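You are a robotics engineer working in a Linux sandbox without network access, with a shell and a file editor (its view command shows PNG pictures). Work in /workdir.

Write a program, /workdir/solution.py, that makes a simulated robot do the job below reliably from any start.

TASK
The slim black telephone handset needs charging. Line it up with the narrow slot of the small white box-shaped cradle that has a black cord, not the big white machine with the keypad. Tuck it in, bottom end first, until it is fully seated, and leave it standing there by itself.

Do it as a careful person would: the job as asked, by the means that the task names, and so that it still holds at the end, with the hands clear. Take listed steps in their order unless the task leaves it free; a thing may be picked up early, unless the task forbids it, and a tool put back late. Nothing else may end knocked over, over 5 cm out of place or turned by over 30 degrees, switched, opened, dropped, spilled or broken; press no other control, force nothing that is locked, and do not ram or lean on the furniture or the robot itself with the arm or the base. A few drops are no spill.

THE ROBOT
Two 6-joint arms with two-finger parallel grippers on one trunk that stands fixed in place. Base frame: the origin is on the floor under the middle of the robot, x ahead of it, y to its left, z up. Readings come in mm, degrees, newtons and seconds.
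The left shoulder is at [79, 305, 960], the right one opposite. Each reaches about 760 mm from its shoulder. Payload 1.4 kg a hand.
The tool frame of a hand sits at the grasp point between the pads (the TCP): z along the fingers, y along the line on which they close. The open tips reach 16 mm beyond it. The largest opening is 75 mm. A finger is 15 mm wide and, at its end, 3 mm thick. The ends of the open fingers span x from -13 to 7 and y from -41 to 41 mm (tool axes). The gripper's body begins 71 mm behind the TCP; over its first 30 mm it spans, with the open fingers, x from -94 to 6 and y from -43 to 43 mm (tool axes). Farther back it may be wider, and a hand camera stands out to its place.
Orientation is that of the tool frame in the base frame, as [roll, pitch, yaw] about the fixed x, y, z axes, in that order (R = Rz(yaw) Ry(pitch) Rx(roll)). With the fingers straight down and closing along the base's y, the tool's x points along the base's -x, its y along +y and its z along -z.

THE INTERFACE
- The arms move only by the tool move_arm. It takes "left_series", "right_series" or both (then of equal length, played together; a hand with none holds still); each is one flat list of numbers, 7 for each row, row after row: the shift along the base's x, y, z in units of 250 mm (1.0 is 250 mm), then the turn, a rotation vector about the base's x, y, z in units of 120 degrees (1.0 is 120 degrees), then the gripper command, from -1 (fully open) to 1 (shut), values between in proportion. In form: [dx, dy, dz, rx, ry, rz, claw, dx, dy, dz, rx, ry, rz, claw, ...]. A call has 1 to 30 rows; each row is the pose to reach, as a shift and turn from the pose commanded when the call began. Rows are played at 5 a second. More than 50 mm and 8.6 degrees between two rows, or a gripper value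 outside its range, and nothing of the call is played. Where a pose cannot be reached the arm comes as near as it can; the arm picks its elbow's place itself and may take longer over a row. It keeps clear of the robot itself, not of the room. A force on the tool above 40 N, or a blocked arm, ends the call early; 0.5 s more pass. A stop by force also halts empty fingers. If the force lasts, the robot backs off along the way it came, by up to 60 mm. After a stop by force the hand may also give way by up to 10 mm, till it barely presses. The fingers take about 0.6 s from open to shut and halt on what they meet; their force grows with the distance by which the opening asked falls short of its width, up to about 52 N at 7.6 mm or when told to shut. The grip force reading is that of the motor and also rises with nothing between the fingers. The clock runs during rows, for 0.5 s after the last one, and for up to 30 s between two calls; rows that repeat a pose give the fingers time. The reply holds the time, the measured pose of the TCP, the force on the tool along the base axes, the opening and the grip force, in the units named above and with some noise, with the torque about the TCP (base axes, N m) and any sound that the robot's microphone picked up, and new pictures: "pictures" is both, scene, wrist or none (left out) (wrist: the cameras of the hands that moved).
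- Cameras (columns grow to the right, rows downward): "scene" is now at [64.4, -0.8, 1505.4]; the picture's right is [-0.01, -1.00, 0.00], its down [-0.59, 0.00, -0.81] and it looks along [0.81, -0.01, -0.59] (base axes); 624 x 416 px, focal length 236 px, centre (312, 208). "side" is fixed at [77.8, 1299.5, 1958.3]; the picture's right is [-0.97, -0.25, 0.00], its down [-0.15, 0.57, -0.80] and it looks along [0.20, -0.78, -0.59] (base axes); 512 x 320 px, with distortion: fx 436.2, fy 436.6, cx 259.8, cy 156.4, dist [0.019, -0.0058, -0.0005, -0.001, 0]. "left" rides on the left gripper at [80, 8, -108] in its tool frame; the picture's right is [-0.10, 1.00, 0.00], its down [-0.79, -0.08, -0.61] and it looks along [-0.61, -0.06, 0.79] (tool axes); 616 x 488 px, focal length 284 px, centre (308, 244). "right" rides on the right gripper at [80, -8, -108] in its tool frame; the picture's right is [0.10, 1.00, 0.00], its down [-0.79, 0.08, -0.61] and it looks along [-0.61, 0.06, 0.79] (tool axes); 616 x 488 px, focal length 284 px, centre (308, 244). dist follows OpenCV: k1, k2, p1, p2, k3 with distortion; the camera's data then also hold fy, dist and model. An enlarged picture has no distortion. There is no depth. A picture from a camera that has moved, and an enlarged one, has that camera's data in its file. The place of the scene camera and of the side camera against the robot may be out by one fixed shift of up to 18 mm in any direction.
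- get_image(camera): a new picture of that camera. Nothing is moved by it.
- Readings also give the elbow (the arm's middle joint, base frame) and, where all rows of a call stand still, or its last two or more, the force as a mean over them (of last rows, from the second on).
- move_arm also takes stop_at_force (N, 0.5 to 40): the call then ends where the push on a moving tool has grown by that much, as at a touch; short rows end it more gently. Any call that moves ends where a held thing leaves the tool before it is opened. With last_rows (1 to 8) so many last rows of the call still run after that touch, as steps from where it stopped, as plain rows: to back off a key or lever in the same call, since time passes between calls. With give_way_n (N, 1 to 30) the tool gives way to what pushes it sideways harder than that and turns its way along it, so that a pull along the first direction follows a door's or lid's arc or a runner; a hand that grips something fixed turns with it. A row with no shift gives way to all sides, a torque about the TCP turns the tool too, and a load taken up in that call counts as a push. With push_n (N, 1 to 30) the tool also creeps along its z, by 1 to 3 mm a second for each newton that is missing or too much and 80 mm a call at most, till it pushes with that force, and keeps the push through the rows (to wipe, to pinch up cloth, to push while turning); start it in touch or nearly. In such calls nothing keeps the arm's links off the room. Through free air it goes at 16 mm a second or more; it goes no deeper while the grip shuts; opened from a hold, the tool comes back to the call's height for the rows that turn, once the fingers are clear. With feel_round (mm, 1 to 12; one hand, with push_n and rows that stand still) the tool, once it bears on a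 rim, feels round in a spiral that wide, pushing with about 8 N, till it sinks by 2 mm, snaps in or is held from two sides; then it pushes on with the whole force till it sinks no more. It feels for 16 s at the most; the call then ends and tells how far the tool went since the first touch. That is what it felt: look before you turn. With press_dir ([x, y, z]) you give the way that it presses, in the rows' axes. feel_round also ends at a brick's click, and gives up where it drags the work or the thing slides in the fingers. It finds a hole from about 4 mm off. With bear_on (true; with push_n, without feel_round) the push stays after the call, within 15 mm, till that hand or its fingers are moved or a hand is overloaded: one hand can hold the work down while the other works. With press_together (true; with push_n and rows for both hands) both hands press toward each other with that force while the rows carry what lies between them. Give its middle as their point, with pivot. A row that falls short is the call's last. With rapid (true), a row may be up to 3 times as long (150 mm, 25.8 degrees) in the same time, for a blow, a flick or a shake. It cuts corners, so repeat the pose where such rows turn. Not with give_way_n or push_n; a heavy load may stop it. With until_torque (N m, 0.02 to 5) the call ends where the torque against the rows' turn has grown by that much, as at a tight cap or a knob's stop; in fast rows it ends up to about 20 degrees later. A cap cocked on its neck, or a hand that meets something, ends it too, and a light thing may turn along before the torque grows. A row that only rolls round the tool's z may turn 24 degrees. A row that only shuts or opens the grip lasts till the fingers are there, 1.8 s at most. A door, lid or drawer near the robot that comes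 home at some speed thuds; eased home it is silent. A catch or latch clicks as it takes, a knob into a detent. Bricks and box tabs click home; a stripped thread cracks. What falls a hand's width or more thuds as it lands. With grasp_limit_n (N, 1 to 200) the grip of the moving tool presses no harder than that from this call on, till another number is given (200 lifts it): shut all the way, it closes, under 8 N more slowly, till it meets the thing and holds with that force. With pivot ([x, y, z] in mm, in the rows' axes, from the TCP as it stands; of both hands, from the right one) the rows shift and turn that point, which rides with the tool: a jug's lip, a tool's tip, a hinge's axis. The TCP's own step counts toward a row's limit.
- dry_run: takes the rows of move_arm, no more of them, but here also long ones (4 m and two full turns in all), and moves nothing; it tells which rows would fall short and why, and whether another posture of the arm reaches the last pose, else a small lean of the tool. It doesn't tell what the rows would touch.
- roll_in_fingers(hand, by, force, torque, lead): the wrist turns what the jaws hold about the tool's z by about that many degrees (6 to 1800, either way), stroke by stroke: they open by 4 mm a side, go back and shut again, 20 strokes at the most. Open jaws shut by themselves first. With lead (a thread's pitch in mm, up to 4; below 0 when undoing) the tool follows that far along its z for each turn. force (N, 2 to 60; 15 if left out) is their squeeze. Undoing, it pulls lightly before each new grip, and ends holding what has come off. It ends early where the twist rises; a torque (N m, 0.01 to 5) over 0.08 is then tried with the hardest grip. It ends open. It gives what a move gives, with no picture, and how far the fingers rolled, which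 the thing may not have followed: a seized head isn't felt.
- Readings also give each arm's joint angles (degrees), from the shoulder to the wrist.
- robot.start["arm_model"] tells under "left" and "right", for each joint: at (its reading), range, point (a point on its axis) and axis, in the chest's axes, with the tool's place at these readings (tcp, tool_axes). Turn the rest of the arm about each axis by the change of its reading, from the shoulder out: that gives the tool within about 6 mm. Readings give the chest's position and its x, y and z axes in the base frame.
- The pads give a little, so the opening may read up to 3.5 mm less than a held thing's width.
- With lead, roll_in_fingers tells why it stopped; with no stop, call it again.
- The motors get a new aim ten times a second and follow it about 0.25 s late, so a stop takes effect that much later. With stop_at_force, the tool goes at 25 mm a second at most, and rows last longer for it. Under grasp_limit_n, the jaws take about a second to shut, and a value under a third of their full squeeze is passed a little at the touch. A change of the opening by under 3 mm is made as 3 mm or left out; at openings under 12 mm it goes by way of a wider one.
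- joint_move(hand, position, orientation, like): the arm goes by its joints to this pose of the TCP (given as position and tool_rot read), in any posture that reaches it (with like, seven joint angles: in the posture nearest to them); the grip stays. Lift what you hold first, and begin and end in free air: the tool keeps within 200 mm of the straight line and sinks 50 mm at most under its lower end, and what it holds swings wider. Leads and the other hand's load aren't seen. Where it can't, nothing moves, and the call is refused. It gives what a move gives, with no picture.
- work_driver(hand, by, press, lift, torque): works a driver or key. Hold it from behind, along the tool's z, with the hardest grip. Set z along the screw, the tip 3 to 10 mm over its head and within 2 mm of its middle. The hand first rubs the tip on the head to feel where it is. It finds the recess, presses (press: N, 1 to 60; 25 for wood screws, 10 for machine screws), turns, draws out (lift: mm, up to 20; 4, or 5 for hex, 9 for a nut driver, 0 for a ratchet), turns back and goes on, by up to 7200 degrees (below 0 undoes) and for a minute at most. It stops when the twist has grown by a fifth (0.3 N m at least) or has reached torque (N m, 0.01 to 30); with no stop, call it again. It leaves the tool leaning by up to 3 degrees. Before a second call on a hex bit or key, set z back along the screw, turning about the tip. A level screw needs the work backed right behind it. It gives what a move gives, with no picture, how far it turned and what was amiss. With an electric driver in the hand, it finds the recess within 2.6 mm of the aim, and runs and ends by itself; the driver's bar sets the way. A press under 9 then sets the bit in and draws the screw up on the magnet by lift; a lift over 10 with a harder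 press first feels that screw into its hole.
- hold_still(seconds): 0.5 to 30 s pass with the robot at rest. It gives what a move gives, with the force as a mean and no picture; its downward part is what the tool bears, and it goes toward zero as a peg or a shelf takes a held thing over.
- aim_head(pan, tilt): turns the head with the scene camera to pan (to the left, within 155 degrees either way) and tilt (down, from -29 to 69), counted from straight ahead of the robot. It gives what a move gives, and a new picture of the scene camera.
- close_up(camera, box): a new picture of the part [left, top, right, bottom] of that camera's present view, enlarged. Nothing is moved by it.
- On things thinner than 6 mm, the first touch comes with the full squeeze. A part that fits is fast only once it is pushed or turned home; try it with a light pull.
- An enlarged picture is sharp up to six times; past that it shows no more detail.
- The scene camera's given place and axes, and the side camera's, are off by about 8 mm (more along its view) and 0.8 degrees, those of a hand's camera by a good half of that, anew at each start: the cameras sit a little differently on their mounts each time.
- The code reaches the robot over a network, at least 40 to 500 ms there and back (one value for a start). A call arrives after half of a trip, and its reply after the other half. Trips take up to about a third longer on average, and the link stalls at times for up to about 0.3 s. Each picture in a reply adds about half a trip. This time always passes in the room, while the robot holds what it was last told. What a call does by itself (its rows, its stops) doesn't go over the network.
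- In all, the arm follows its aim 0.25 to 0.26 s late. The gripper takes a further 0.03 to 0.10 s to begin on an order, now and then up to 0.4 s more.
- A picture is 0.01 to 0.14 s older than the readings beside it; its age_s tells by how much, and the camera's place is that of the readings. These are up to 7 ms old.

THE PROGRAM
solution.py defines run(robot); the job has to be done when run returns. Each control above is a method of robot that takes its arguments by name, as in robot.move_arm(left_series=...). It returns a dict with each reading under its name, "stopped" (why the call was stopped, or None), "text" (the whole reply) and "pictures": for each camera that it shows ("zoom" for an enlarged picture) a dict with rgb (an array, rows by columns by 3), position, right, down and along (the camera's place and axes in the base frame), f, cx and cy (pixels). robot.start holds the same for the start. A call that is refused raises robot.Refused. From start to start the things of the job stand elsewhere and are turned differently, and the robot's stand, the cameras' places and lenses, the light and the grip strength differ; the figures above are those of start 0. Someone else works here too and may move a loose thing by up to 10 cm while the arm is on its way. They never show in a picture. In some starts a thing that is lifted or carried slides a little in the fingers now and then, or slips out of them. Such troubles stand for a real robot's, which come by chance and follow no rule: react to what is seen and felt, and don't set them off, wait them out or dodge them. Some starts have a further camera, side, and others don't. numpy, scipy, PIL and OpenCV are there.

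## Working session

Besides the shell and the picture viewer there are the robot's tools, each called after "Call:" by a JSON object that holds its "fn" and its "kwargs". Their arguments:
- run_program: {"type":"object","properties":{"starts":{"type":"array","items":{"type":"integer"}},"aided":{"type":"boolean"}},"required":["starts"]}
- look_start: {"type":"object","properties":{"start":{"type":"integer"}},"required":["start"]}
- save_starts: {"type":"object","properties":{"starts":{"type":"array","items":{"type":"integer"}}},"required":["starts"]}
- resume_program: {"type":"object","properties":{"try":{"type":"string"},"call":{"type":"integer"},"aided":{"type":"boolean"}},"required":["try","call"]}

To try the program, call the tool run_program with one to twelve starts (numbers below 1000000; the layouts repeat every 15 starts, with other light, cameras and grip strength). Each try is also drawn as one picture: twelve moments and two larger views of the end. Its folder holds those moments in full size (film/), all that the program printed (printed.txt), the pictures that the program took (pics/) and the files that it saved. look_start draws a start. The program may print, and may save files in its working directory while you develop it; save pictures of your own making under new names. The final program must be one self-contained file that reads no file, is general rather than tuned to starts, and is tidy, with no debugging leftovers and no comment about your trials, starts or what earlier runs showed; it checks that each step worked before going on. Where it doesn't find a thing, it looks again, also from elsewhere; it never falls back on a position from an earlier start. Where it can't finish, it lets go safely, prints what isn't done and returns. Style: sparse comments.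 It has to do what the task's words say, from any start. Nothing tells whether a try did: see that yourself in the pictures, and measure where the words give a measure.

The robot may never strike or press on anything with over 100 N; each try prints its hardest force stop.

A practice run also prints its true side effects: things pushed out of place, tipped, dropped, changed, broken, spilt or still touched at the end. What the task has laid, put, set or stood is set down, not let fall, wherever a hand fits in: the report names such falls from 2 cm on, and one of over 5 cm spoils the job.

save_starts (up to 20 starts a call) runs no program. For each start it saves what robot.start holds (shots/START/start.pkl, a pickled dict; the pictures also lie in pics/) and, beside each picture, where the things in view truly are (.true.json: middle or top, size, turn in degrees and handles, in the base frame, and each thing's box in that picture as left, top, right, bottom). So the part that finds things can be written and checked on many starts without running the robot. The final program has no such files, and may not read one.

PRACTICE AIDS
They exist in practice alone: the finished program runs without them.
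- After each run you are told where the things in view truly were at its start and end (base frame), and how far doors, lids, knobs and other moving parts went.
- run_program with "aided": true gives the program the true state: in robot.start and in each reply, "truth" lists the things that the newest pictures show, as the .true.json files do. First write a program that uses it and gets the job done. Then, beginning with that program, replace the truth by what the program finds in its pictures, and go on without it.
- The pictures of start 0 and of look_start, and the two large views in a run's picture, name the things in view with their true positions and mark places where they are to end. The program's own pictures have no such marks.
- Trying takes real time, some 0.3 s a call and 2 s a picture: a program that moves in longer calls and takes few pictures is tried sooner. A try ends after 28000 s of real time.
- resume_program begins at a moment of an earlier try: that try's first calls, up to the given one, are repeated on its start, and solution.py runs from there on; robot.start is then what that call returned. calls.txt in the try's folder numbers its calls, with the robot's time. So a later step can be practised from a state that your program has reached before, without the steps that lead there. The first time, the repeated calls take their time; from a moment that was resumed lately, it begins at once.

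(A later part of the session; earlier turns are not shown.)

View /tmp/m.png

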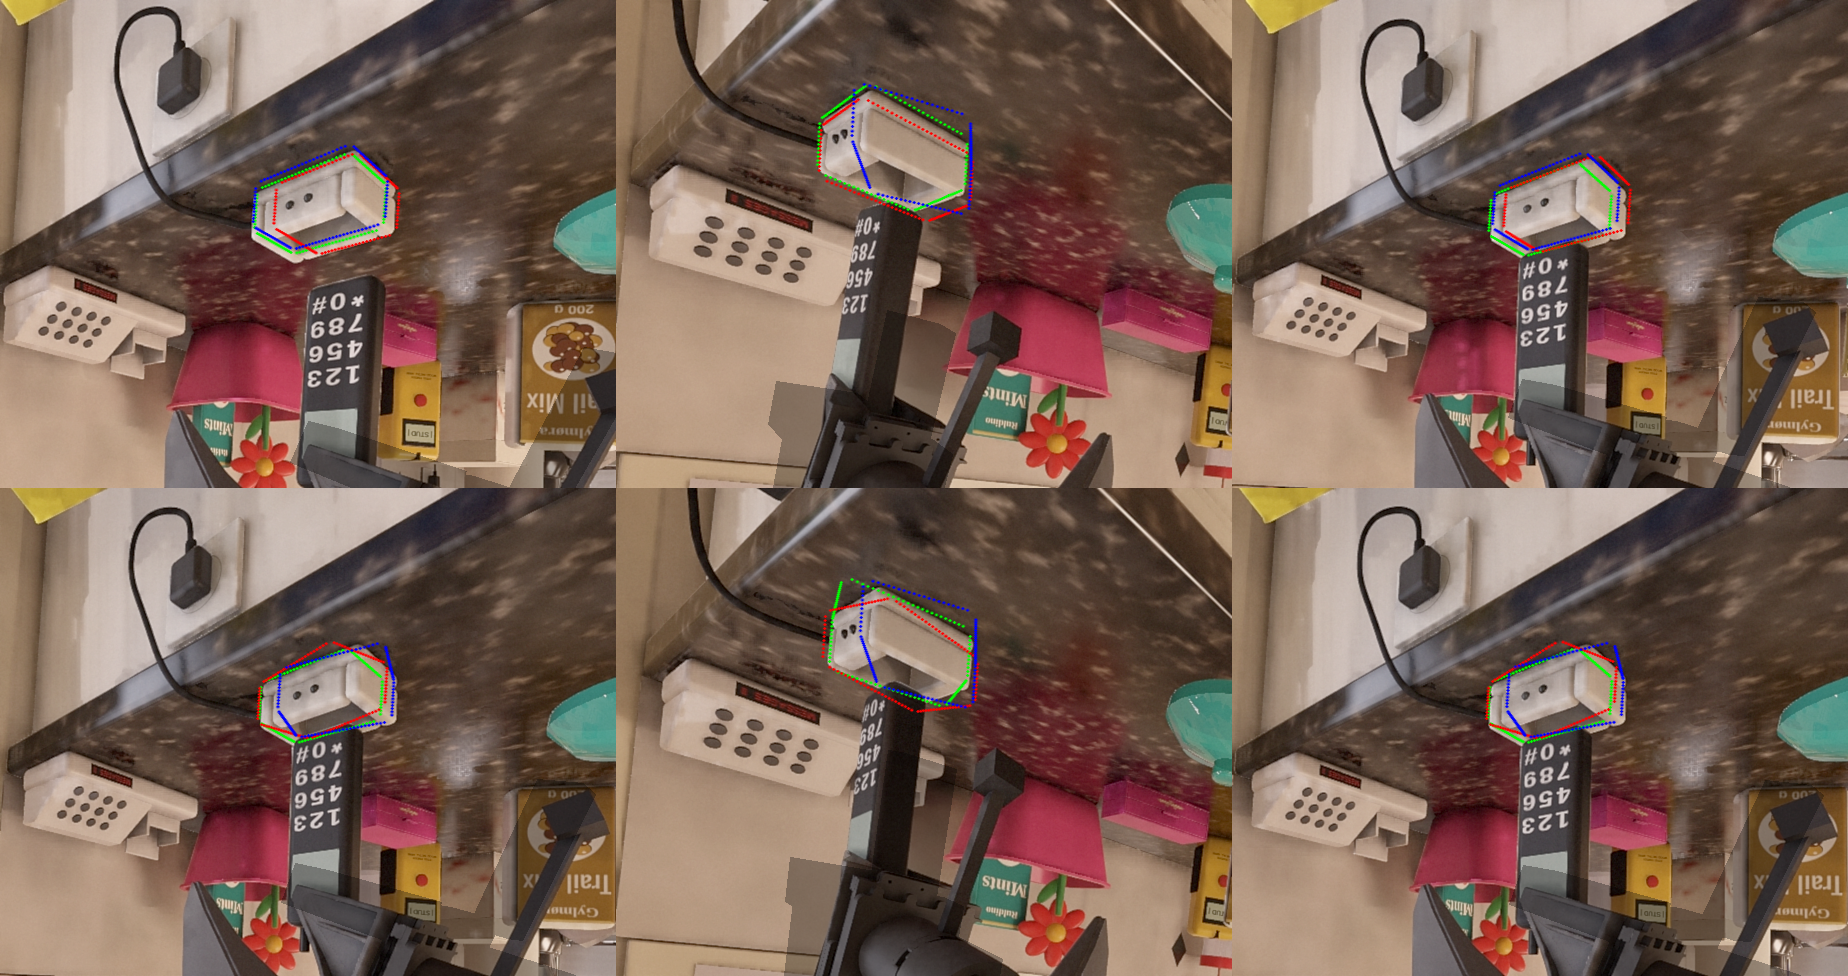

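```bash
cd /workdir && ls && cat build.sh && cat src/a_geom.py src/b_kin.py src/c_vision.py
```

```text
__pycache__
build.sh
data.py
devlog.py
exp1.py
exp2.py
exp3.py
exp4.py
kin.py
lib.py
mont.py
pics
rep.py
runs
shots
solution.py
src
start0
summ.py
t1.py
t10.py
t11.py
t12.py
t13.py
t2.py
t3.py
t4.py
t5.py
t6.py
t7.py
t8.py
t9.py
vis.py
#!/bin/sh
cd /workdir
cat src/*.py > lib.py; echo 'def note(*a): pass' >> lib.py
if [ "$1" = final ]; then cat src/*.py | grep -v "^ *note(" > solution.py; else cat src/*.py devlog.py > solution.py; fi
python3 -m py_compile solution.py && wc -l solution.py
"""Stand the black telephone handset in its small white charging cradle."""
import itertools

import cv2
import numpy as np
from numpy.linalg import inv, norm
from scipy import ndimage
from scipy.spatial.transform import Rotation

UP = np.array([0.0, 0.0, 1.0])
OPEN, SHUT = -1.0, 1.0
COUNTER = 915.0                            # height of the counter top
CLEAR = COUNTER + 235                      # a tool this high passes over all that stands there
RIM, FLOOR = 40.0, 11.0                    # of the slot, over the cradle's base
LIFT = 85.0
GRIP_POINT = np.array([0.0, 0.0, 130.0])   # over the handset's foot
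LENS = np.array([80.0, 0.0, -108.0])       # a hand's camera, in the tool frame
SURE = 0.75                                # share of an outline that must be seen to trust it
CELL = 60


def unit(v):
    v = np.asarray(v, float)
    return v / np.maximum(np.linalg.norm(v, axis=-1, keepdims=True), 1e-9)


def turn(rotvec):
    return Rotation.from_rotvec(rotvec, degrees=True).as_matrix()


def rotvec(R):
    return Rotation.from_matrix(R).as_rotvec(degrees=True)


def pose(R, p):
    """4x4 poses from rotations and positions, broadcast over leading axes."""
    R, p = np.asarray(R, float), np.asarray(p, float)
    T = np.zeros(np.broadcast_shapes(R.shape[:-2], p.shape[:-1]) + (4, 4))
    T[..., :3, :3], T[..., :3, 3], T[..., 3, 3] = R, p, 1
    return T


def shifted(T, d):
    return pose(T[..., :3, :3], T[..., :3, 3] + d)


def apply(T, points):
    return points @ np.swapaxes(T[..., :3, :3], -1, -2) + T[..., None, :3, 3]


def at(T, point):
    return T[..., :3, :3] @ point + T[..., :3, 3]


def yawed(angle):
    return pose(turn(np.multiply.outer(angle, UP)), np.zeros(3))


def nudged(T, change, pivot):
    """T shifted by the first three values of change and turned about the pivot by the last three."""
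    R = turn(change[..., 3:])
    return pose(R, pivot - R @ pivot + change[..., :3]) @ T


def tilt(T):
    return np.degrees(np.arccos(np.clip(T[2, 2], -1, 1)))


def between(A, B, s):
    s = np.asarray(s, float)[:, None]
    R = turn(s * rotvec(B[:3, :3] @ A[:3, :3].T)) @ A[:3, :3]
    return pose(R, A[:3, 3] + s * (B[:3, 3] - A[:3, 3]))


def pointing(azimuth, dip):
    """Tool rotation with level jaws and the fingers dipping below the horizon."""
    a, d = np.radians(azimuth), np.radians(dip)
    z = np.array([np.cos(a) * np.cos(d), np.sin(a) * np.cos(d), -np.sin(d)])
    y = np.array([-np.sin(a), np.cos(a), 0])
    return np.c_[np.cross(y, z), y, z]


def heading(v):
    return np.degrees(np.arctan2(v[1], v[0]))


def gap(points, a, b):
    """Distance of points from the segments a-b."""
    ab = b - a
    s = np.clip(((points - a) * ab).sum(-1) / np.maximum((ab * ab).sum(-1), 1e-9), 0, 1)
    return np.linalg.norm(points - a - s[..., None] * ab, axis=-1)


class Kinematics:
    def __init__(self, start, side):
        model = start["arm_model"][side]
        axes, origin = np.array(start["chest axes"]), np.array(start["chest position"])
        self.used = [i for i, a in enumerate(model["axis"]) if np.linalg.norm(a) > 0.5]
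        self.zero = np.array(model["at"])[self.used]
        self.low, self.high = np.array(model["range"])[self.used].T
        self.points = np.array(model["point"])[self.used] @ axes + origin
        self.axes = unit(np.array(model["axis"])[self.used] @ axes)
        self.tool = pose(turn(rotvec((np.array(model["tool_axes"]) @ axes).T)),
                         np.array(model["tcp"]) @ axes + origin)

    def forward(self, q):
        """Tool poses, joint points and joint axes for rows of joint angles."""
        T = np.tile(np.eye(4), (len(q), 1, 1))
        points, axes = [], []
        for i, (p, a) in enumerate(zip(self.points, self.axes)):
            points.append(T[:, :3, :3] @ p + T[:, :3, 3])
            axes.append(T[:, :3, :3] @ a)
            R = turn((q[:, i] - self.zero[i])[:, None] * a)
            T = T @ pose(R, p - R @ p)
        return T @ self.tool, np.stack(points, 1), np.stack(axes, 1)

    def solve(self, goals):
        """Joint angles, and the degrees left to the nearest limit (below 0: out of reach)."""
        shape, goals = goals.shape[:-2], goals.reshape(-1, 4, 4)
        q = np.tile([0.0, 30, 90, 0, 90, 0], (len(goals), 1))
        q[:, 0] = self.axes[0, 2] * np.degrees(np.arctan2(*(goals[:, :2, 3] - self.points[0, :2]).T[::-1]))
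        miss, busy = np.zeros(len(goals)), np.arange(len(goals))
        for _ in range(25):
            T, points, axes = self.forward(q[busy])
            twist = np.radians(rotvec(goals[busy, :3, :3] @ T[:, :3, :3].transpose(0, 2, 1)))
            error = np.c_[goals[busy, :3, 3] - T[:, :3, 3], 200 * twist]
            miss[busy] = np.linalg.norm(error, axis=1)
            J = np.concatenate([np.cross(axes, T[:, None, :3, 3] - points), 200 * axes], 2)
            step = np.degrees(np.linalg.solve(J @ J.transpose(0, 2, 1) + 150 * np.eye(6), J @ error[..., None]))[..., 0]
            step *= np.minimum(1, 25 / np.maximum(np.abs(step).max(1, keepdims=True), 1e-9))
            q[busy] = np.clip(q[busy] + step, self.low, self.high)
            busy = busy[miss[busy] > 0.5]
            if not len(busy):
                break
        room = np.minimum(q - self.low, self.high - q).min(1)
        return q.reshape(shape + (6,)), np.where(miss < 2, room, -miss).reshape(shape)




def smooth(image, sigma):
    return cv2.GaussianBlur(image, (0, 0), sigma)


def black(rgb):
    return np.clip((75 - rgb.max(-1)) / 35, 0, 1)


def white(rgb):
    low, high = rgb.min(-1), rgb.max(-1)
    return np.clip((low - 35) / 25, 0, 1) * np.clip((low / (high + 1) - 0.35) / 0.15, 0, 1)


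class View:
    """A picture with its camera, and its edges at any scale."""

    def __init__(self, picture):
        axes = np.array([picture[k] for k in ("right", "down", "along")], float).T
        self.T = pose(turn(rotvec(axes)), picture["position"])
        self.f, self.centre = picture["f"], np.array([picture["cx"], picture["cy"]])
        self.rgb = np.asarray(picture["rgb"], np.float32)
        self.size = np.array(self.rgb.shape[1::-1])
        self.fields = {}

    @property
    def eye(self):
        return self.T[:3, 3]

    def project(self, points):
        d = (points - self.eye) @ self.T[:3, :3]
        return self.centre + self.f * d[..., :2] / np.maximum(d[..., 2:], 1.0)

    def scale(self, point):
        return self.f / max((point - self.eye) @ self.T[:3, 2], 50.0)

    def inside(self, uv):
        return ((uv > 2) & (uv < self.size - 2)).all(-1)

    def sample(self, image, uv):
        flat = np.asarray(uv, np.float32).reshape(-1, 2) - 0.5
        grid = np.pad(flat, ((0, -len(flat) % 512), (0, 0))).reshape(-1, 512, 2)
        values = cv2.remap(image, grid, None, cv2.INTER_LINEAR)
        return values.reshape((-1,) + image.shape[2:])[:len(flat)].reshape(uv.shape[:-1] + image.shape[2:])

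    def edges(self, blur):
        """Signed brightness steps and the doubled direction of colour edges, faint and strong alike."""
        blur = 2 ** (round(3 * np.log2(max(blur, 0.8))) / 3)
        if blur not in self.fields:
            tone = np.log(smooth(self.rgb, 0.6) + 10)
            step = np.dstack(np.gradient(smooth(tone.mean(2), blur))[::-1]) * blur
            step /= smooth(np.linalg.norm(step, axis=2), 2 * blur)[..., None] + 0.02
            fine = max(0.4 * blur, 0.5)
            gy, gx = np.gradient(smooth(tone, fine) * fine, axis=(0, 1))
            line = np.dstack([(gx * gx - gy * gy).mean(2), (2 * gx * gy).mean(2)])
            power = (gx * gx + gy * gy).mean(2) + 0.012 ** 2
            line /= np.sqrt(power * smooth(power, 3 * fine))[..., None]
            self.fields[blur] = np.dstack([step, smooth(line, 0.7 * blur)]).astype(np.float32)
        return self.fields[blur]

    def agreement(self, uv, normals, shade, blur):
        """How well the picture's edges at uv run across the normals."""
        nx, ny = np.moveaxis(unit(normals @ self.T[:3, :2]).astype(np.float32), -1, 0)
        gx, gy, c, s = np.moveaxis(self.sample(self.edges(blur), uv), -1, 0)
        step = -shade * (gx * nx + gy * ny) - np.abs(shade * (gx * ny - gy * nx))
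        match = 0.35 * np.maximum(step, -0.2) + c * (nx * nx - ny * ny) + s * (2 * nx * ny)
        return np.where(shade > 0, np.minimum(match, step), match)

    def uncovered(self, blockers):
        mask = np.ones(self.rgb.shape[:2], np.float32)
        for shape, T, margin in blockers:
            for corners in apply(T, shape.corners(margin)):
                if ((corners - self.eye) @ self.T[:3, 2]).min() > 5:
                    cv2.fillConvexPoly(mask, cv2.convexHull(self.project(corners).astype(np.int32)), 0)
        return mask


class Shape:
    """Rounded boxes, each with centre, size, radius and shade (-1: darker than its surround)."""

    def __init__(self, *boxes, colour=None):
        self.boxes = [(np.array(c, float), np.array(s) / 2 - r, r, shade) for c, s, r, shade in boxes]
        self.colour = colour
        corners = self.corners().reshape(-1, 3)
        self.middle = (corners.min(0) + corners.max(0)) / 2
        self.radius = np.linalg.norm(corners - self.middle, axis=1).max()

    def corners(self, margin=0.0):
        signs = np.array(list(itertools.product((-1, 1), repeat=3)))
        return np.array([centre + signs * (half + radius + margin) for centre, half, radius, _ in self.boxes])

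    def outline(self, T, eye, spacing):
        """Silhouette points for each of the poses T, with outward normals, lengths as seen and shades."""
        local_eye = ((eye - T[:, :3, 3])[:, None] @ T[:, :3, :3])[:, 0]
        parts = []
        for (centre, half, radius, shade), k, side in itertools.product(self.boxes, range(3), (1, -1)):
            if not half[k]:
                continue
            across, count = [(k + 1) % 3, (k + 2) % 3], int(np.ceil(2 * half[k] / spacing))
            corner = 0
            for _ in range(3):
                v = (local_eye - centre)[:, across] - corner
                length = np.maximum(np.linalg.norm(v, axis=1, keepdims=True), radius + 1)
                n = unit(radius * v + side * np.sqrt(length ** 2 - radius ** 2) * v[:, ::-1] * [-1, 1])
                corner = np.sign(n) * half[across]
            part = np.zeros((len(T), count, 8), np.float32)
            part[..., across], part[..., np.add(across, 3)] = (corner + radius * n)[:, None], n[:, None]
            part[..., k] = ((np.arange(count) + 0.5) / count * 2 - 1) * half[k]
            part[..., :3] += centre
            sight = unit(local_eye - centre)
            weight = np.sqrt(1 - sight[:, k] ** 2) * (2 * half[k] + radius) / count
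            if not half.all():
                flat = np.argmin(half)
                weight *= np.clip(6 * sight[:, flat] * np.sign(centre[flat]) - 0.5, 0, 1)
            part[..., 6], part[..., 7] = weight[:, None], shade
            parts.append(part)
        parts = np.concatenate(parts, 1)
        normals = parts[..., 3:6] @ T[:, :3, :3].transpose(0, 2, 1)
        return apply(T, parts[..., :3]), normals, parts[..., 6], parts[..., 7]

    def hides(self, T, eye, points, margin):
        """Which of the points lie behind this thing."""
        R = T[:3, :3]
        origin, rays = (eye - T[:3, 3]) @ R, (points - eye) @ R + 1e-9
        hidden = np.zeros(points.shape[:-1], bool)
        for centre, half, radius, _ in self.boxes:
            reach = half + radius + margin
            a, b = (centre - reach - origin) / rays, (centre + reach - origin) / rays
            near, far = np.minimum(a, b).max(-1), np.maximum(a, b).min(-1)
            hidden |= (near < far) & (near < 1) & (far > 0) & (reach.min() > 0)
        return hidden

    def seen(self, view, T, blockers, spacing):
        points = self.outline(T[None], view.eye, spacing)[0][0]
        visible = view.inside(view.project(points))
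        for other, place, margin in [(self, T, -0.3 * self.boxes[0][2] - 0.5), *blockers]:
            visible &= ~other.hides(place, view.eye, points, margin)
        return visible

    def match(self, view, T, blur, spacing):
        """Agreement and weight of each outline point for the poses T; blur and spacing in mm."""
        points, normals, weight, shade = self.outline(T, view.eye, spacing)
        scale = view.scale(at(T[0], self.middle))
        return view.agreement(view.project(points), normals, shade, blur * scale), weight

    def support(self, view, T, blockers=()):
        """The share of the outline that lies on edges of the picture; low if little of it is in sight."""
        match, weight = self.match(view, T[None], 0.8, 3)
        weight = weight[0] * self.seen(view, T, blockers, 3)
        found = np.clip(ndimage.uniform_filter1d(match[0], 3) / 0.5, 0, 1)
        return float(found @ weight / max(weight.sum(), 150))

    def tint(self, view, T, blockers=()):
        """The share of the thing that has the right colour."""
        points, normals, weight, _ = self.outline(T[None], view.eye, 3)
        weight = weight[0] * self.seen(view, T, blockers, 3)
        rgb = view.sample(view.rgb, view.project(points - 3 * normals)[0])
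        return float(self.colour(rgb) @ weight / (weight.sum() + 1))

    def scan(self, view, stances, cells, blockers):
        """The best of the stances within each cell of the counter, as (score, pose)."""
        steps = np.arange(-CELL / 2, CELL / 2 + 1, 5)
        offsets = np.array(list(itertools.product(steps, steps, [0])))
        layers = np.dstack([view.uncovered(blockers), self.colour(view.rgb)])
        for cell in cells:
            T = shifted(stances, cell)
            middle = at(T[0], self.middle)
            if not view.inside(view.project(middle)):
                continue
            points, normals, weight, shade = self.outline(T, view.eye, 10)
            shift = (view.project(middle + offsets) - view.project(middle))[:, None, None]
            match = view.agreement(view.project(points) + shift, normals, shade, 2.5 * view.scale(middle))
            free, colour = np.moveaxis(view.sample(layers, view.project(points - 5 * normals) + shift), -1, 0)
            weight = weight * free
            length = np.maximum(weight.sum(-1), 150)
            tint = np.minimum((colour * weight).sum(-1) / length / 0.65, 1)
            score = (np.minimum(match, 1) * weight).sum(-1) / np.sqrt(length) * tint ** 2
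            i, k = np.unravel_index(np.argmax(score), score.shape)
            yield score[i, k], shifted(T[k], offsets[i])

    def fit(self, views, starts, spread, blurs, blockers=(), pivot=None, first=1000):
        """The pose near one of the starts whose outline lies best on the edges of all views.

        It may shift (mm) and turn about the pivot (degrees) by about the six values of spread.
        """
        rng, results = np.random.default_rng(0), []
        for start in starts:
            centre = at(start, self.middle) if pivot is None else pivot
            best, cloud = np.zeros(6), rng.normal(size=(first, 6))
            for blur in blurs:
                spacing = float(np.clip(4 * blur, 3.5, 8))
                masks = [self.seen(v, nudged(start, best * spread, centre), blockers, spacing) for v in views]
                for _ in range(5):
                    cloud[0] = best
                    T = nudged(start, cloud * spread, centre)
                    score = -2.0 * (cloud ** 2).sum(1)
                    for view, mask in zip(views, masks):
                        match, weight = self.match(view, T, blur, spacing)
                        usual = np.percentile((match * weight) @ mask / (weight @ mask + 1), 95)
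                        score += ((match - 0.8 * usual) * weight) @ mask
                    elite = cloud[np.argsort(-score)[:24]]
                    best = elite[0]
                    cloud = best + rng.normal(size=(180, 24)) @ (elite - best) * 0.235
            results.append((score.max(), nudged(start, elite[:8].mean(0) * spread, centre)))
        return max(results, key=lambda result: result[0])[1]


HANDSET = Shape(((0, 0, 80), (48.5, 26.5, 157), 6.5, -1), ((15, 4.5, 170), (7, 7, 20), 2.5, -1),
                ((0, -13.2, 118), (37.5, 0, 36.5), 0, 1), colour=black)
CRADLE = Shape(((0, 0, 5.5), (80, 68, 11), 4, 0),
               *[((s * 34.5, 0, 25.5), (11, 68, 29), 4, 0) for s in (1, -1)],
               *[((0, s * 26.5, 25.5), (58, 15, 29), 4, 0) for s in (1, -1)], colour=white)
CRADLE_HULL = Shape(((0, 0, 20), (80, 68, 40), 4, 0), colour=white)
PALM = Shape(((-44, 0, -86), (100, 86, 30), 0, 0), ((-44, 0, -140), (64, 64, 80), 0, 0))
HAND = Shape(((-8, 0, -27), (32, 50, 86), 0, 0), ((-44, 0, -86), (100, 86, 30), 0, 0),
             ((-44, 0, -140), (64, 64, 80), 0, 0), ((45, 0, -112), (90, 30, 20), 0, 0))
STANDING, CRADLE_TURNS = yawed(np.arange(0, 360, 20)), yawed(np.arange(0, 180, 15))
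```

```bash
cd /workdir && cat src/d_arm.py src/e_eyes.py src/f_job.py
```

```text
class Setback(Exception):
    """A step didn't work; the job starts over from a fresh look."""


class Arm:
    def __init__(self, job, side):
        self.job, self.side, self.claw = job, side, OPEN
        self.sign = 1 if side == "left" else -1
        self.kinematics = Kinematics(job.state, side)
        self.rest = pose(pointing(0, 40), (340, 380 * self.sign, 1200))
        self.parked = self.raised = False

    def reading(self, name):
        return self.job.state[f"{self.side}_{name}"]

    @property
    def pose(self):
        R = Rotation.from_euler("xyz", self.reading("tool_rot"), degrees=True).as_matrix()
        return pose(R, self.reading("position"))

    @property
    def holding(self):
        return self.claw == SHUT and self.reading("grip_width") > 15

    def room(self, goals):
        return self.kinematics.solve(goals)[1]

    def skeleton(self, tools):
        """Points along the arm and hand for each of the tool poses."""
        joints = self.kinematics.forward(self.kinematics.solve(tools)[0])[1]
        chain = np.concatenate([joints[:, 1:5], apply(tools, np.array([(-44, 0, -86), (0, 0, 0), LENS]))], 1)
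        return np.concatenate([chain[:, :-1] + s * np.diff(chain, axis=1) for s in (0.25, 0.5, 0.75, 1)], 1)

    def move(self, goal, speed=100, wait=0):
        """Ease along a straight line; the rows make up what the soft joints fell short by so far."""
        start, held = self.pose, self.holding
        shift, twist = goal[:3, 3] - start[:3, 3], rotvec(goal[:3, :3] @ start[:3, :3].T)
        count = int(np.clip(np.ceil(5 * max(norm(shift), 6 * norm(twist)) / speed), 1, 30 - wait))
        way = np.r_[0.5 - 0.5 * np.cos(np.pi * np.arange(1, count + 1) / count), np.ones(wait)]
        rows = np.c_[np.outer(way, np.r_[shift / 250, twist / 120]), np.full(len(way), self.claw)]
        reply = self.job.robot.move_arm(**{f"{self.side}_series": rows.ravel().tolist()})
        self.job.state.update(reply)
        self.parked = False
        if held and not self.holding:
            raise Setback("the handset slipped out of the fingers")
        if reply["stopped"]:
            raise Setback(f"the {self.side} arm stopped: {reply['stopped']}")

    def settle(self, goal, tolerance, speed=60, tries=4):
        for _ in range(tries):
            self.move(goal, speed)
            if norm(goal[:3, 3] - self.pose[:3, 3]) < tolerance:
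                break

    def lower(self, goal):
        """Sink to the goal in short steps; False if something bears the hand before that."""
        pressed = 0.0
        while pressed < 9:
            height = self.pose[2, 3] - goal[2, 3]
            if height < 1:
                return True
            step = min(6, height + 1)
            self.move(shifted(goal, (height - step) * UP), 30)
            sunk = height - self.pose[2, 3] + goal[2, 3]
            pressed = pressed + step - sunk if sunk < 0.5 * step else 0.0
        self.move(shifted(self.pose, 0.6 * pressed * UP), 30)
        return False

    def set_claw(self, claw):
        self.claw = claw
        rows = [0.0] * 6 + [claw]
        self.job.state.update(self.job.robot.move_arm(**{f"{self.side}_series": rows * 5}))

    def rise(self):
        """Get above everything on the counter."""
        if not self.raised:
            self.move(shifted(self.pose, max(1000 - self.pose[2, 3], 0) * UP))
            x, y, _ = self.pose[:3, 3]
            self.move(pose(self.rest[:3, :3], (max(x, 330), y, self.rest[2, 3])), 150)
            self.raised = True
        elif self.pose[2, 3] < CLEAR - 15:
            self.move(shifted(self.pose, (CLEAR - self.pose[2, 3]) * UP))

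    def travel(self, goal):
        self.rise()
        high = shifted(goal, max(CLEAR + 20 - goal[2, 3], 0) * UP)
        if norm(high[:2, 3] - self.pose[:2, 3]) > 40:
            self.move(high, 150)
        self.move(goal, wait=2)

    def park(self):
        if self.raised and not self.parked:
            self.rise()
            self.move(self.rest, 150)
            self.parked = True


class Camera:
    def __init__(self, robot, name):
        self.robot, self.name = robot, name
        self.view = None
        self.cradle = None

    def look(self):
        self.view = View(self.robot.get_image(camera=self.name)["pictures"][self.name])
        return self.view

    def zoom(self, centre, radius):
        """An enlarged view of a ball about the centre."""
        size = self.view.size
        uv = self.view.project(centre + radius * np.r_[np.eye(3), -np.eye(3)] @ self.view.T[:3, :3].T)
        low, high = np.clip(uv.min(0), 0, size), np.clip(uv.max(0), 0, size)
        span = size * np.clip(((high - low) / size).max(), 1 / 6, 0.98)
        corner = np.clip((low + high - span) / 2, 0, size - span)
        box = [int(v) for v in np.r_[corner, corner + span]]
        return View(self.robot.close_up(camera=self.name, box=box)["pictures"]["zoom"])

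    def locate(self, shape, views, stances, cells, blockers=()):
        """Scan the views for the thing, and return the first likely pose that a close look confirms."""
        hull = CRADLE_HULL if shape is CRADLE else shape
        lean = 0.6 if self.name == "scene" else 3
        found = [(score, T, view) for view in views for score, T in hull.scan(view, stances, cells, blockers)]
        likely = []
        for _, T, view in sorted(found, key=lambda item: -item[0])[:6]:
            T = hull.fit([view], [T], (6, 6, 6, lean, lean, 8), (2.2, 1.1), blockers, first=500)
            likely.append((shape.support(view, T, blockers) * min(shape.tint(view, T, blockers), 0.6), T))
        tried = []
        for _, T in sorted(likely, key=lambda item: -item[0]):
            if len(tried) < 3 and all(norm(T[:3, 3] - other[:3, 3]) > 15 for other in tried):
                tried.append(T)
                view = self.zoom(at(T, shape.middle), shape.radius + 25)
                starts = [T, T @ yawed(180)] * (2 if shape is HANDSET else 1)
                T = shape.fit([view], starts, (5, 5, 5, lean, lean, 7), (2, 1, 0.6), blockers)
                note('locate', self.name, shape is HANDSET, T, shape.support(view, T, blockers), shape.tint(view, T, blockers))
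                if shape.support(view, T, blockers) > SURE and shape.tint(view, T, blockers) > 0.5:
                    return T
        return None

    def grounded(self, T, height):
        """The pose moved along the line of sight to the given height."""
        sight = T[:3, 3] - self.view.eye
        return shifted(T, sight * (height - T[2, 3]) / sight[2])


def cells_about(point, reach, heights):
    steps = np.arange(-reach, reach + 1, CELL)
    return np.r_[point[:2], 0] + np.array(list(itertools.product(steps, steps, heights)))


class Job:
    def __init__(self, robot):
        self.robot, self.state = robot, dict(robot.start)
        self.arms = {side: Arm(self, side) for side in ("left", "right")}
        self.cameras = {name: Camera(robot, name) for name in ("scene", "left", "right")}
        self.head = self.cameras["scene"]
        self.handset = self.cradle = None
        self.hand = self.helper = self.grip = None
        self.stations = []

    def hands(self):
        return [(HAND, arm.pose, 15) for arm in self.arms.values()]

    def survey(self):
        """Find the handset and the cradle on the counter."""
        for arm in self.arms.values():
            arm.park()
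        self.head.view = View(self.robot.aim_head(pan=-3, tilt=44)["pictures"]["scene"])
        views = [self.head.zoom(np.array([590, y, 980.0]), 215) for y in (-130, 190)]
        cells = cells_about((600, 30), 420, [COUNTER - 8])
        cells = cells[abs(cells[:, 0] - 600) <= 240]
        handset = self.head.locate(HANDSET, views, STANDING, cells, self.hands())
        if handset is None:
            raise Setback("the handset isn't in sight")
        cradle = self.head.locate(CRADLE, views, CRADLE_TURNS, cells, self.hands() + [(HANDSET, handset, 2)])
        if cradle is None:
            raise Setback("the cradle isn't in sight")
        self.head.cradle = cradle
        self.handset, self.cradle = (level(self.head.grounded(T, COUNTER)) for T in (handset, cradle))
        note('survey', self.handset, self.cradle)

    def plan(self):
        """Choose the arm, its hold on the handset and the handset's turn in the cradle."""
        options = [(side, dip, twist, end) for side in (0, 180, 90, 270) for dip in range(0, 41, 5)
                   for twist in ((0, -12, 12, -24, 24) if side % 180 == 0 else (0,)) for end in (0, 180)]
        side, dip, twist, end = np.array(options, float).T
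        grips = np.array([pose(pointing(a, d), GRIP_POINT) for a, d in zip(side, dip)])
        picks = self.handset @ yawed(twist) @ grips
        places = shifted(self.cradle, FLOOR * UP) @ yawed(end) @ grips
        best = None
        for arm in self.arms.values():
            room = np.minimum(workroom(arm, picks, LIFT), workroom(arm, places, LIFT - FLOOR))
            merit = dip + 0.7 * np.minimum(room, 25) - 1.2 * abs(twist) - 25 * (side % 180 > 0) - 8 * (arm.sign > 0)
            merit += 10 * (arm is self.hand)
            i = np.argmax(np.where(room > 4, merit, -np.inf))
            if room[i] > 4 and (best is None or merit[i] > best[0]):
                best = merit[i], arm, grips[i], twist[i], end[i], room[i], dip[i]
        if best is None:
            raise Setback("no arm can take the handset to the cradle")
        _, self.hand, self.grip, self.twist, self.end, _, _ = best
        self.helper, = (arm for arm in self.arms.values() if arm is not self.hand)
        note('plan', self.hand.side, best[3:])

    def grasp_pose(self, back=0.0):
        """The tool's pose at the grasp, or that far before it on a slanting way in."""
        T = self.handset @ yawed(self.twist) @ self.grip
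        return shifted(T, -back * pointing(heading(T[:3, 2]), 45)[:, 2])

    def look_pose(self):
        T = self.grasp_pose(135)
        options = np.array([pose(pointing(heading(T[:3, 2]), dip), T[:3, 3]) for dip in range(45, -1, -5)])
        return options[np.argmax(np.minimum(self.hand.room(options), 10))]

    def approach(self):
        """Bring the hand's camera before the handset, following it if it has been moved."""
        for _ in range(4):
            self.plan()
            self.helper.park()
            self.hand.travel(self.look_pose())
            camera, palm = self.cameras[self.hand.side], [(PALM, self.hand.pose, 2)]
            view = camera.look()
            seen = self.refit(view, 14, 6)
            if seen is not None and norm(at(seen, GRIP_POINT) - at(self.handset, GRIP_POINT))< 45:
                self.handset = seen
                return
            cells = cells_about(self.handset[:3, 3], 120, COUNTER + np.array([-10, 20]))
            seen = camera.locate(HANDSET, [view], STANDING, cells, palm)
            if seen is None:
                break
            self.handset = level(seen, GRIP_POINT)
        raise Setback("the handset isn't where it was")

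    def refit(self, view, shift, yaw):
        """The handset as the hand's camera sees it near where it should be, or None."""
        palm = [(PALM, self.hand.pose, 2)]
        starts = [self.handset, self.handset @ yawed(180)] * 2
        T = HANDSET.fit([view], starts, (shift, shift, shift, 3, 3, yaw), (3, 1.5, 0.8), palm,
                        at(self.handset, GRIP_POINT), 2000)
        note('refit', T, HANDSET.support(view, T, palm), HANDSET.tint(view, T, palm))
        if HANDSET.support(view, T, palm) > SURE and HANDSET.tint(view, T, palm) > 0.5:
            return level(alike(T, self.handset), GRIP_POINT)
        return None

    def pick_up(self):
        self.approach()
        hand, camera = self.hand, self.cameras[self.hand.side]
        for back in (60, 0, 0, 0):
            hand.settle(self.grasp_pose(back), 4, tries=3)
            seen = self.refit(camera.look(), 6, 3)
            if seen is None:
                raise Setback("the handset isn't where it was")
            self.handset = seen
            miss = (inv(hand.pose) @ self.grasp_pose())[:3, 3]
            if (abs(miss) < (6, 4, 6)).all():
                break
        hand.set_claw(SHUT)
        width = 28 if abs(self.grip[1, 1]) > 0.5 else 50
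        if abs(hand.reading("grip_width") - width + 1) > 5:
            raise Setback("the fingers didn't get a proper hold")
        self.home = hand.pose
        hand.settle(shifted(hand.pose, LIFT * UP), 8, tries=2)

    def held(self):
        return self.hand.pose @ inv(self.grip)

    def over_slot(self, height):
        """The tool's pose with the handset upright and its foot that high over the cradle's base."""
        return shifted(self.cradle, height * UP) @ yawed(self.end) @ self.grip

    def choose_stations(self):
        """Two poses from which the free hand's camera sees the slot, clear of the working arm."""
        arm, target = self.helper, at(self.cradle, RIM * UP)
        options = np.array(list(itertools.product(range(90, 166, 5), (21, 25, 30), (420, 490, 560),
                                                  (-32, -16, 0, 16, 32))), float)
        side, rise, distance, swing = options.T
        sights = np.array([pointing(arm.sign * a, -b)[:, 2] for a, b in zip(side, rise)])
        R = np.array([pointing(a, b) for a, b in zip(arm.sign * side + 180 + swing, rise + 15)])
        tools = pose(R, target + distance[:, None] * sights - R @ LENS)
        room = arm.room(tools)
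        top = self.over_slot(LIFT)
        working = self.hand.skeleton(np.array([top, self.over_slot(FLOOR), backed(top, 70)])).reshape(-1, 3)
        usable = (room > 5) & (tools[:, 2, 3] > CLEAR)
        for i in np.flatnonzero(usable):
            usable[i] = (gap(working, target, at(tools[i], LENS)).min() > 45
                         and norm(arm.skeleton(tools[i, None])[0, :, None] - working, axis=-1).min() > 200)
        if not usable.any():
            raise Setback("the free hand can't get a view of the cradle")
        ease = np.where(usable, 0.4 * np.minimum(room, 20) - 0.02 * distance - 0.1 * abs(swing), -np.inf)
        first = np.argmax(ease - 0.8 * side)
        apart = abs(side - side[first])
        second = np.argmax(ease + np.minimum(apart, 45))
        self.stations = [tools[first], tools[second]]
        note('stations', options[first], options[second], room[first], room[second], apart[second])

    def go_to_station(self):
        self.helper.rise()
        self.helper.move(self.stations[0], 130, wait=2)
        self.cameras[self.helper.side].look()

    def blockers(self, cradle):
        """The working hand and the handset, placed as they are against the given cradle."""
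        frame = cradle @ inv(self.cradle)
        return [(HAND, frame @ self.hand.pose, 5), (HANDSET, frame @ self.handset_now(), 4)]

    def handset_now(self):
        return self.held() if self.hand.holding else self.handset

    def find_cradle(self, camera):
        views = [camera.zoom(at(self.cradle, RIM * UP), 210)]
        cells = cells_about(self.cradle[:3, 3], 120, [COUNTER - 8])
        return camera.locate(CRADLE, views, CRADLE_TURNS, cells, [(HAND, self.hand.pose, 0)])

    def cradle_view(self, camera):
        """A close view with its camera placed in the cradle's own frame, or None."""
        lean = 0.6 if camera is self.head else 2
        for search in (False, True):
            if search:
                camera.cradle = self.find_cradle(camera)
            if camera.cradle is not None:
                T = alike(camera.cradle, self.cradle)
                view, blockers = camera.zoom(at(T, 75 * UP), 110), self.blockers(T)
                T = CRADLE.fit([view], [T], (3, 3, 3, lean, lean, 2), (1.6, 0.8, 0.5), blockers, first=500)
                note('cradle_view', camera.name, T, CRADLE.support(view, T, blockers))
                if CRADLE.support(view, T, blockers) > SURE:
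                    camera.cradle, view.T = T, inv(T) @ view.T
                    return view
        return None

    def sight_roughly(self):
        """Tell from one wide view where the cradle is against the handset in the hand."""
        camera = self.cameras[self.helper.side]
        cradle = camera.cradle = self.find_cradle(camera)
        if cradle is None:
            raise Setback("the cradle isn't where it was")
        cradle = alike(cradle, self.cradle)
        starts = [self.held(), cradle @ inv(self.cradle) @ self.held()] * 2
        blockers = [(PALM, self.helper.pose, 2), (CRADLE_HULL, cradle, 0)]
        handset = HANDSET.fit([camera.view], starts, (15, 15, 15, 4, 4, 4), (5, 2.5, 1.2), blockers, first=3000)
        note('rough', cradle, handset, HANDSET.support(camera.view, handset, blockers))
        offset = inv(cradle) @ handset
        if abs(rotvec(cradle[:3, :3] @ self.cradle[:3, :3].T)[2]) > 10:
            self.cradle = level(cradle)
        self.cradle[:3, 3] += at(self.held(), GRIP_POINT) - at(self.cradle @ offset, GRIP_POINT)

    def measure(self):
        """The handset's pose in the cradle's frame, from two sides."""
        camera, frame = self.cameras[self.helper.side], inv(self.cradle)
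        guess = frame @ self.handset_now()
        blockers = [(CRADLE_HULL, np.eye(4), 0) if guess[2, 3] < RIM - 5 else (CRADLE, np.eye(4), 0),
                    (HAND, frame @ self.hand.pose, 3)]
        views = []
        if self.head_sees:
            view = self.cradle_view(self.head)
            self.head_sees = view is not None and HANDSET.seen(view, guess, blockers, 4).sum() > 15
            views += [view] * bool(self.head_sees)
        views.append(self.cradle_view(camera))
        if not self.head_sees or views[-1] is None:
            self.stations.reverse()
            self.go_to_station()
            camera.cradle = None
            views.append(self.cradle_view(camera))
        views = [view for view in views if view is not None]
        if len(views) < 2:
            raise Setback("the cradle can't be seen from two sides")
        T = HANDSET.fit(views, [guess, guess @ yawed(180)], (5, 5, 5, 3, 3, 3), (2.5, 1.2, 0.6), blockers, first=1500)
        support = [HANDSET.support(view, T, blockers) for view in views]
        note('measure', T, guess, support, len(views), self.head_sees)
        if max(support) < SURE:
            raise Setback("the handset can't be made out over the cradle")
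        return alike(T, guess)

    def track(self):
        """Measure, and correct the hold and the cradle's place so that they agree with it."""
        T = self.measure()
        tool = self.hand.pose
        self.cradle[:3, 3] += tool[:3, 3] - at(self.cradle @ T, GRIP_POINT)
        self.grip = inv(self.cradle @ T) @ tool
        return T @ yawed(self.end)

    def carry(self):
        for _ in range(3):
            self.helper.park()
            self.hand.settle(self.over_slot(LIFT), 8, 80, tries=2)
            self.choose_stations()
            self.go_to_station()
            self.sight_roughly()
            if norm((self.over_slot(LIFT) - self.hand.pose)[:2, 3]) < 45:
                self.head_sees = True
                return
        raise Setback("the handset didn't get over the cradle")

    def line_up(self):
        height = RIM + 25
        for _ in range(8):
            self.hand.settle(self.over_slot(height), 1.5, 40)
            T = self.track()
            off, turned = norm(T[:2, 3]), rotvec(T[:3, :3])
            if off < 1.8 and norm(turned[:2]) < 2 and abs(turned[2]) < 3 and T[2, 3] < RIM + 14:
                return
            height = RIM + (9 if off < 10 else 16)

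    def seat(self):
        for _ in range(4):
            self.line_up()
            self.hand.lower(self.over_slot(FLOOR - 5))
            for _ in range(3):
                T = self.track()
                if T[2, 3] > RIM - 8:
                    break
                if T[2, 3] < FLOOR + 3 and tilt(T) < 3:
                    return
                self.hand.lower(self.over_slot(FLOOR - 5))
            self.hand.move(shifted(self.hand.pose, (RIM + 25 - T[2, 3]) * UP), 40)
        raise Setback("the handset doesn't go into the slot")

    def release(self):
        self.handset = self.held()
        self.hand.set_claw(OPEN)
        self.withdraw()

    def withdraw(self):
        self.hand.move(shifted(backed(self.hand.pose, 55), 45 * UP), 50)
        self.hand.move(shifted(backed(self.hand.pose, 30), 70 * UP))

    def seated(self):
        T = self.measure()
        return abs(T[2, 3] - FLOOR) < 5 and norm(T[:2, 3]) < 10 and tilt(T) < 6

    def let_go(self):
        """Leave the handset standing where it was taken from, if it is still held, and open the hand."""
        if self.hand is None:
            return
        if self.hand.holding:
            self.helper.park()
            self.hand.move(shifted(self.hand.pose, max(self.home[2, 3] + LIFT - self.hand.pose[2, 3], 0) * UP), 50)
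            self.hand.settle(shifted(self.home, LIFT * UP), 5, 80)
            self.hand.lower(shifted(self.home, -30 * UP))
        if self.hand.claw == SHUT:
            self.hand.set_claw(OPEN)
        if self.hand.pose[2, 3] < CLEAR - 15 and self.hand.raised:
            self.withdraw()


def level(T, point=np.zeros(3)):
    """T stood upright about one of its points."""
    R = yawed(heading(T[:3, 0]))[:3, :3]
    return pose(R, at(T, point) - R @ point)


def alike(T, other):
    """T or T turned half round its own axis, whichever is nearer to the other."""
    return T if T[:3, 0] @ other[:3, 0] > 0 else T @ yawed(180)


def backed(tools, distance):
    return shifted(tools, -distance * unit(tools[..., :3, 2] * (1, 1, 0)))


def workroom(arm, tools, lift):
    """The least room in the joints at the poses, a little beyond them and lifted from them."""
    return arm.room(np.array([backed(tools, -12), backed(tools, 25), shifted(tools, lift * UP)])).min(0)


def run(robot):
    job = Job(robot)
    for _ in range(2):
        try:
            job.survey()
            job.pick_up()
            job.carry()
            job.seat()
            job.release()
            if job.seated():
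                for arm in job.arms.values():
                    arm.park()
                print("The handset stands in its cradle.")
                return
        except Setback as setback:
            print(f"Setback: {setback}.")
            note('setback', str(setback))
            job.let_go()
    print("Not done: the handset isn't seated in its cradle.")
```

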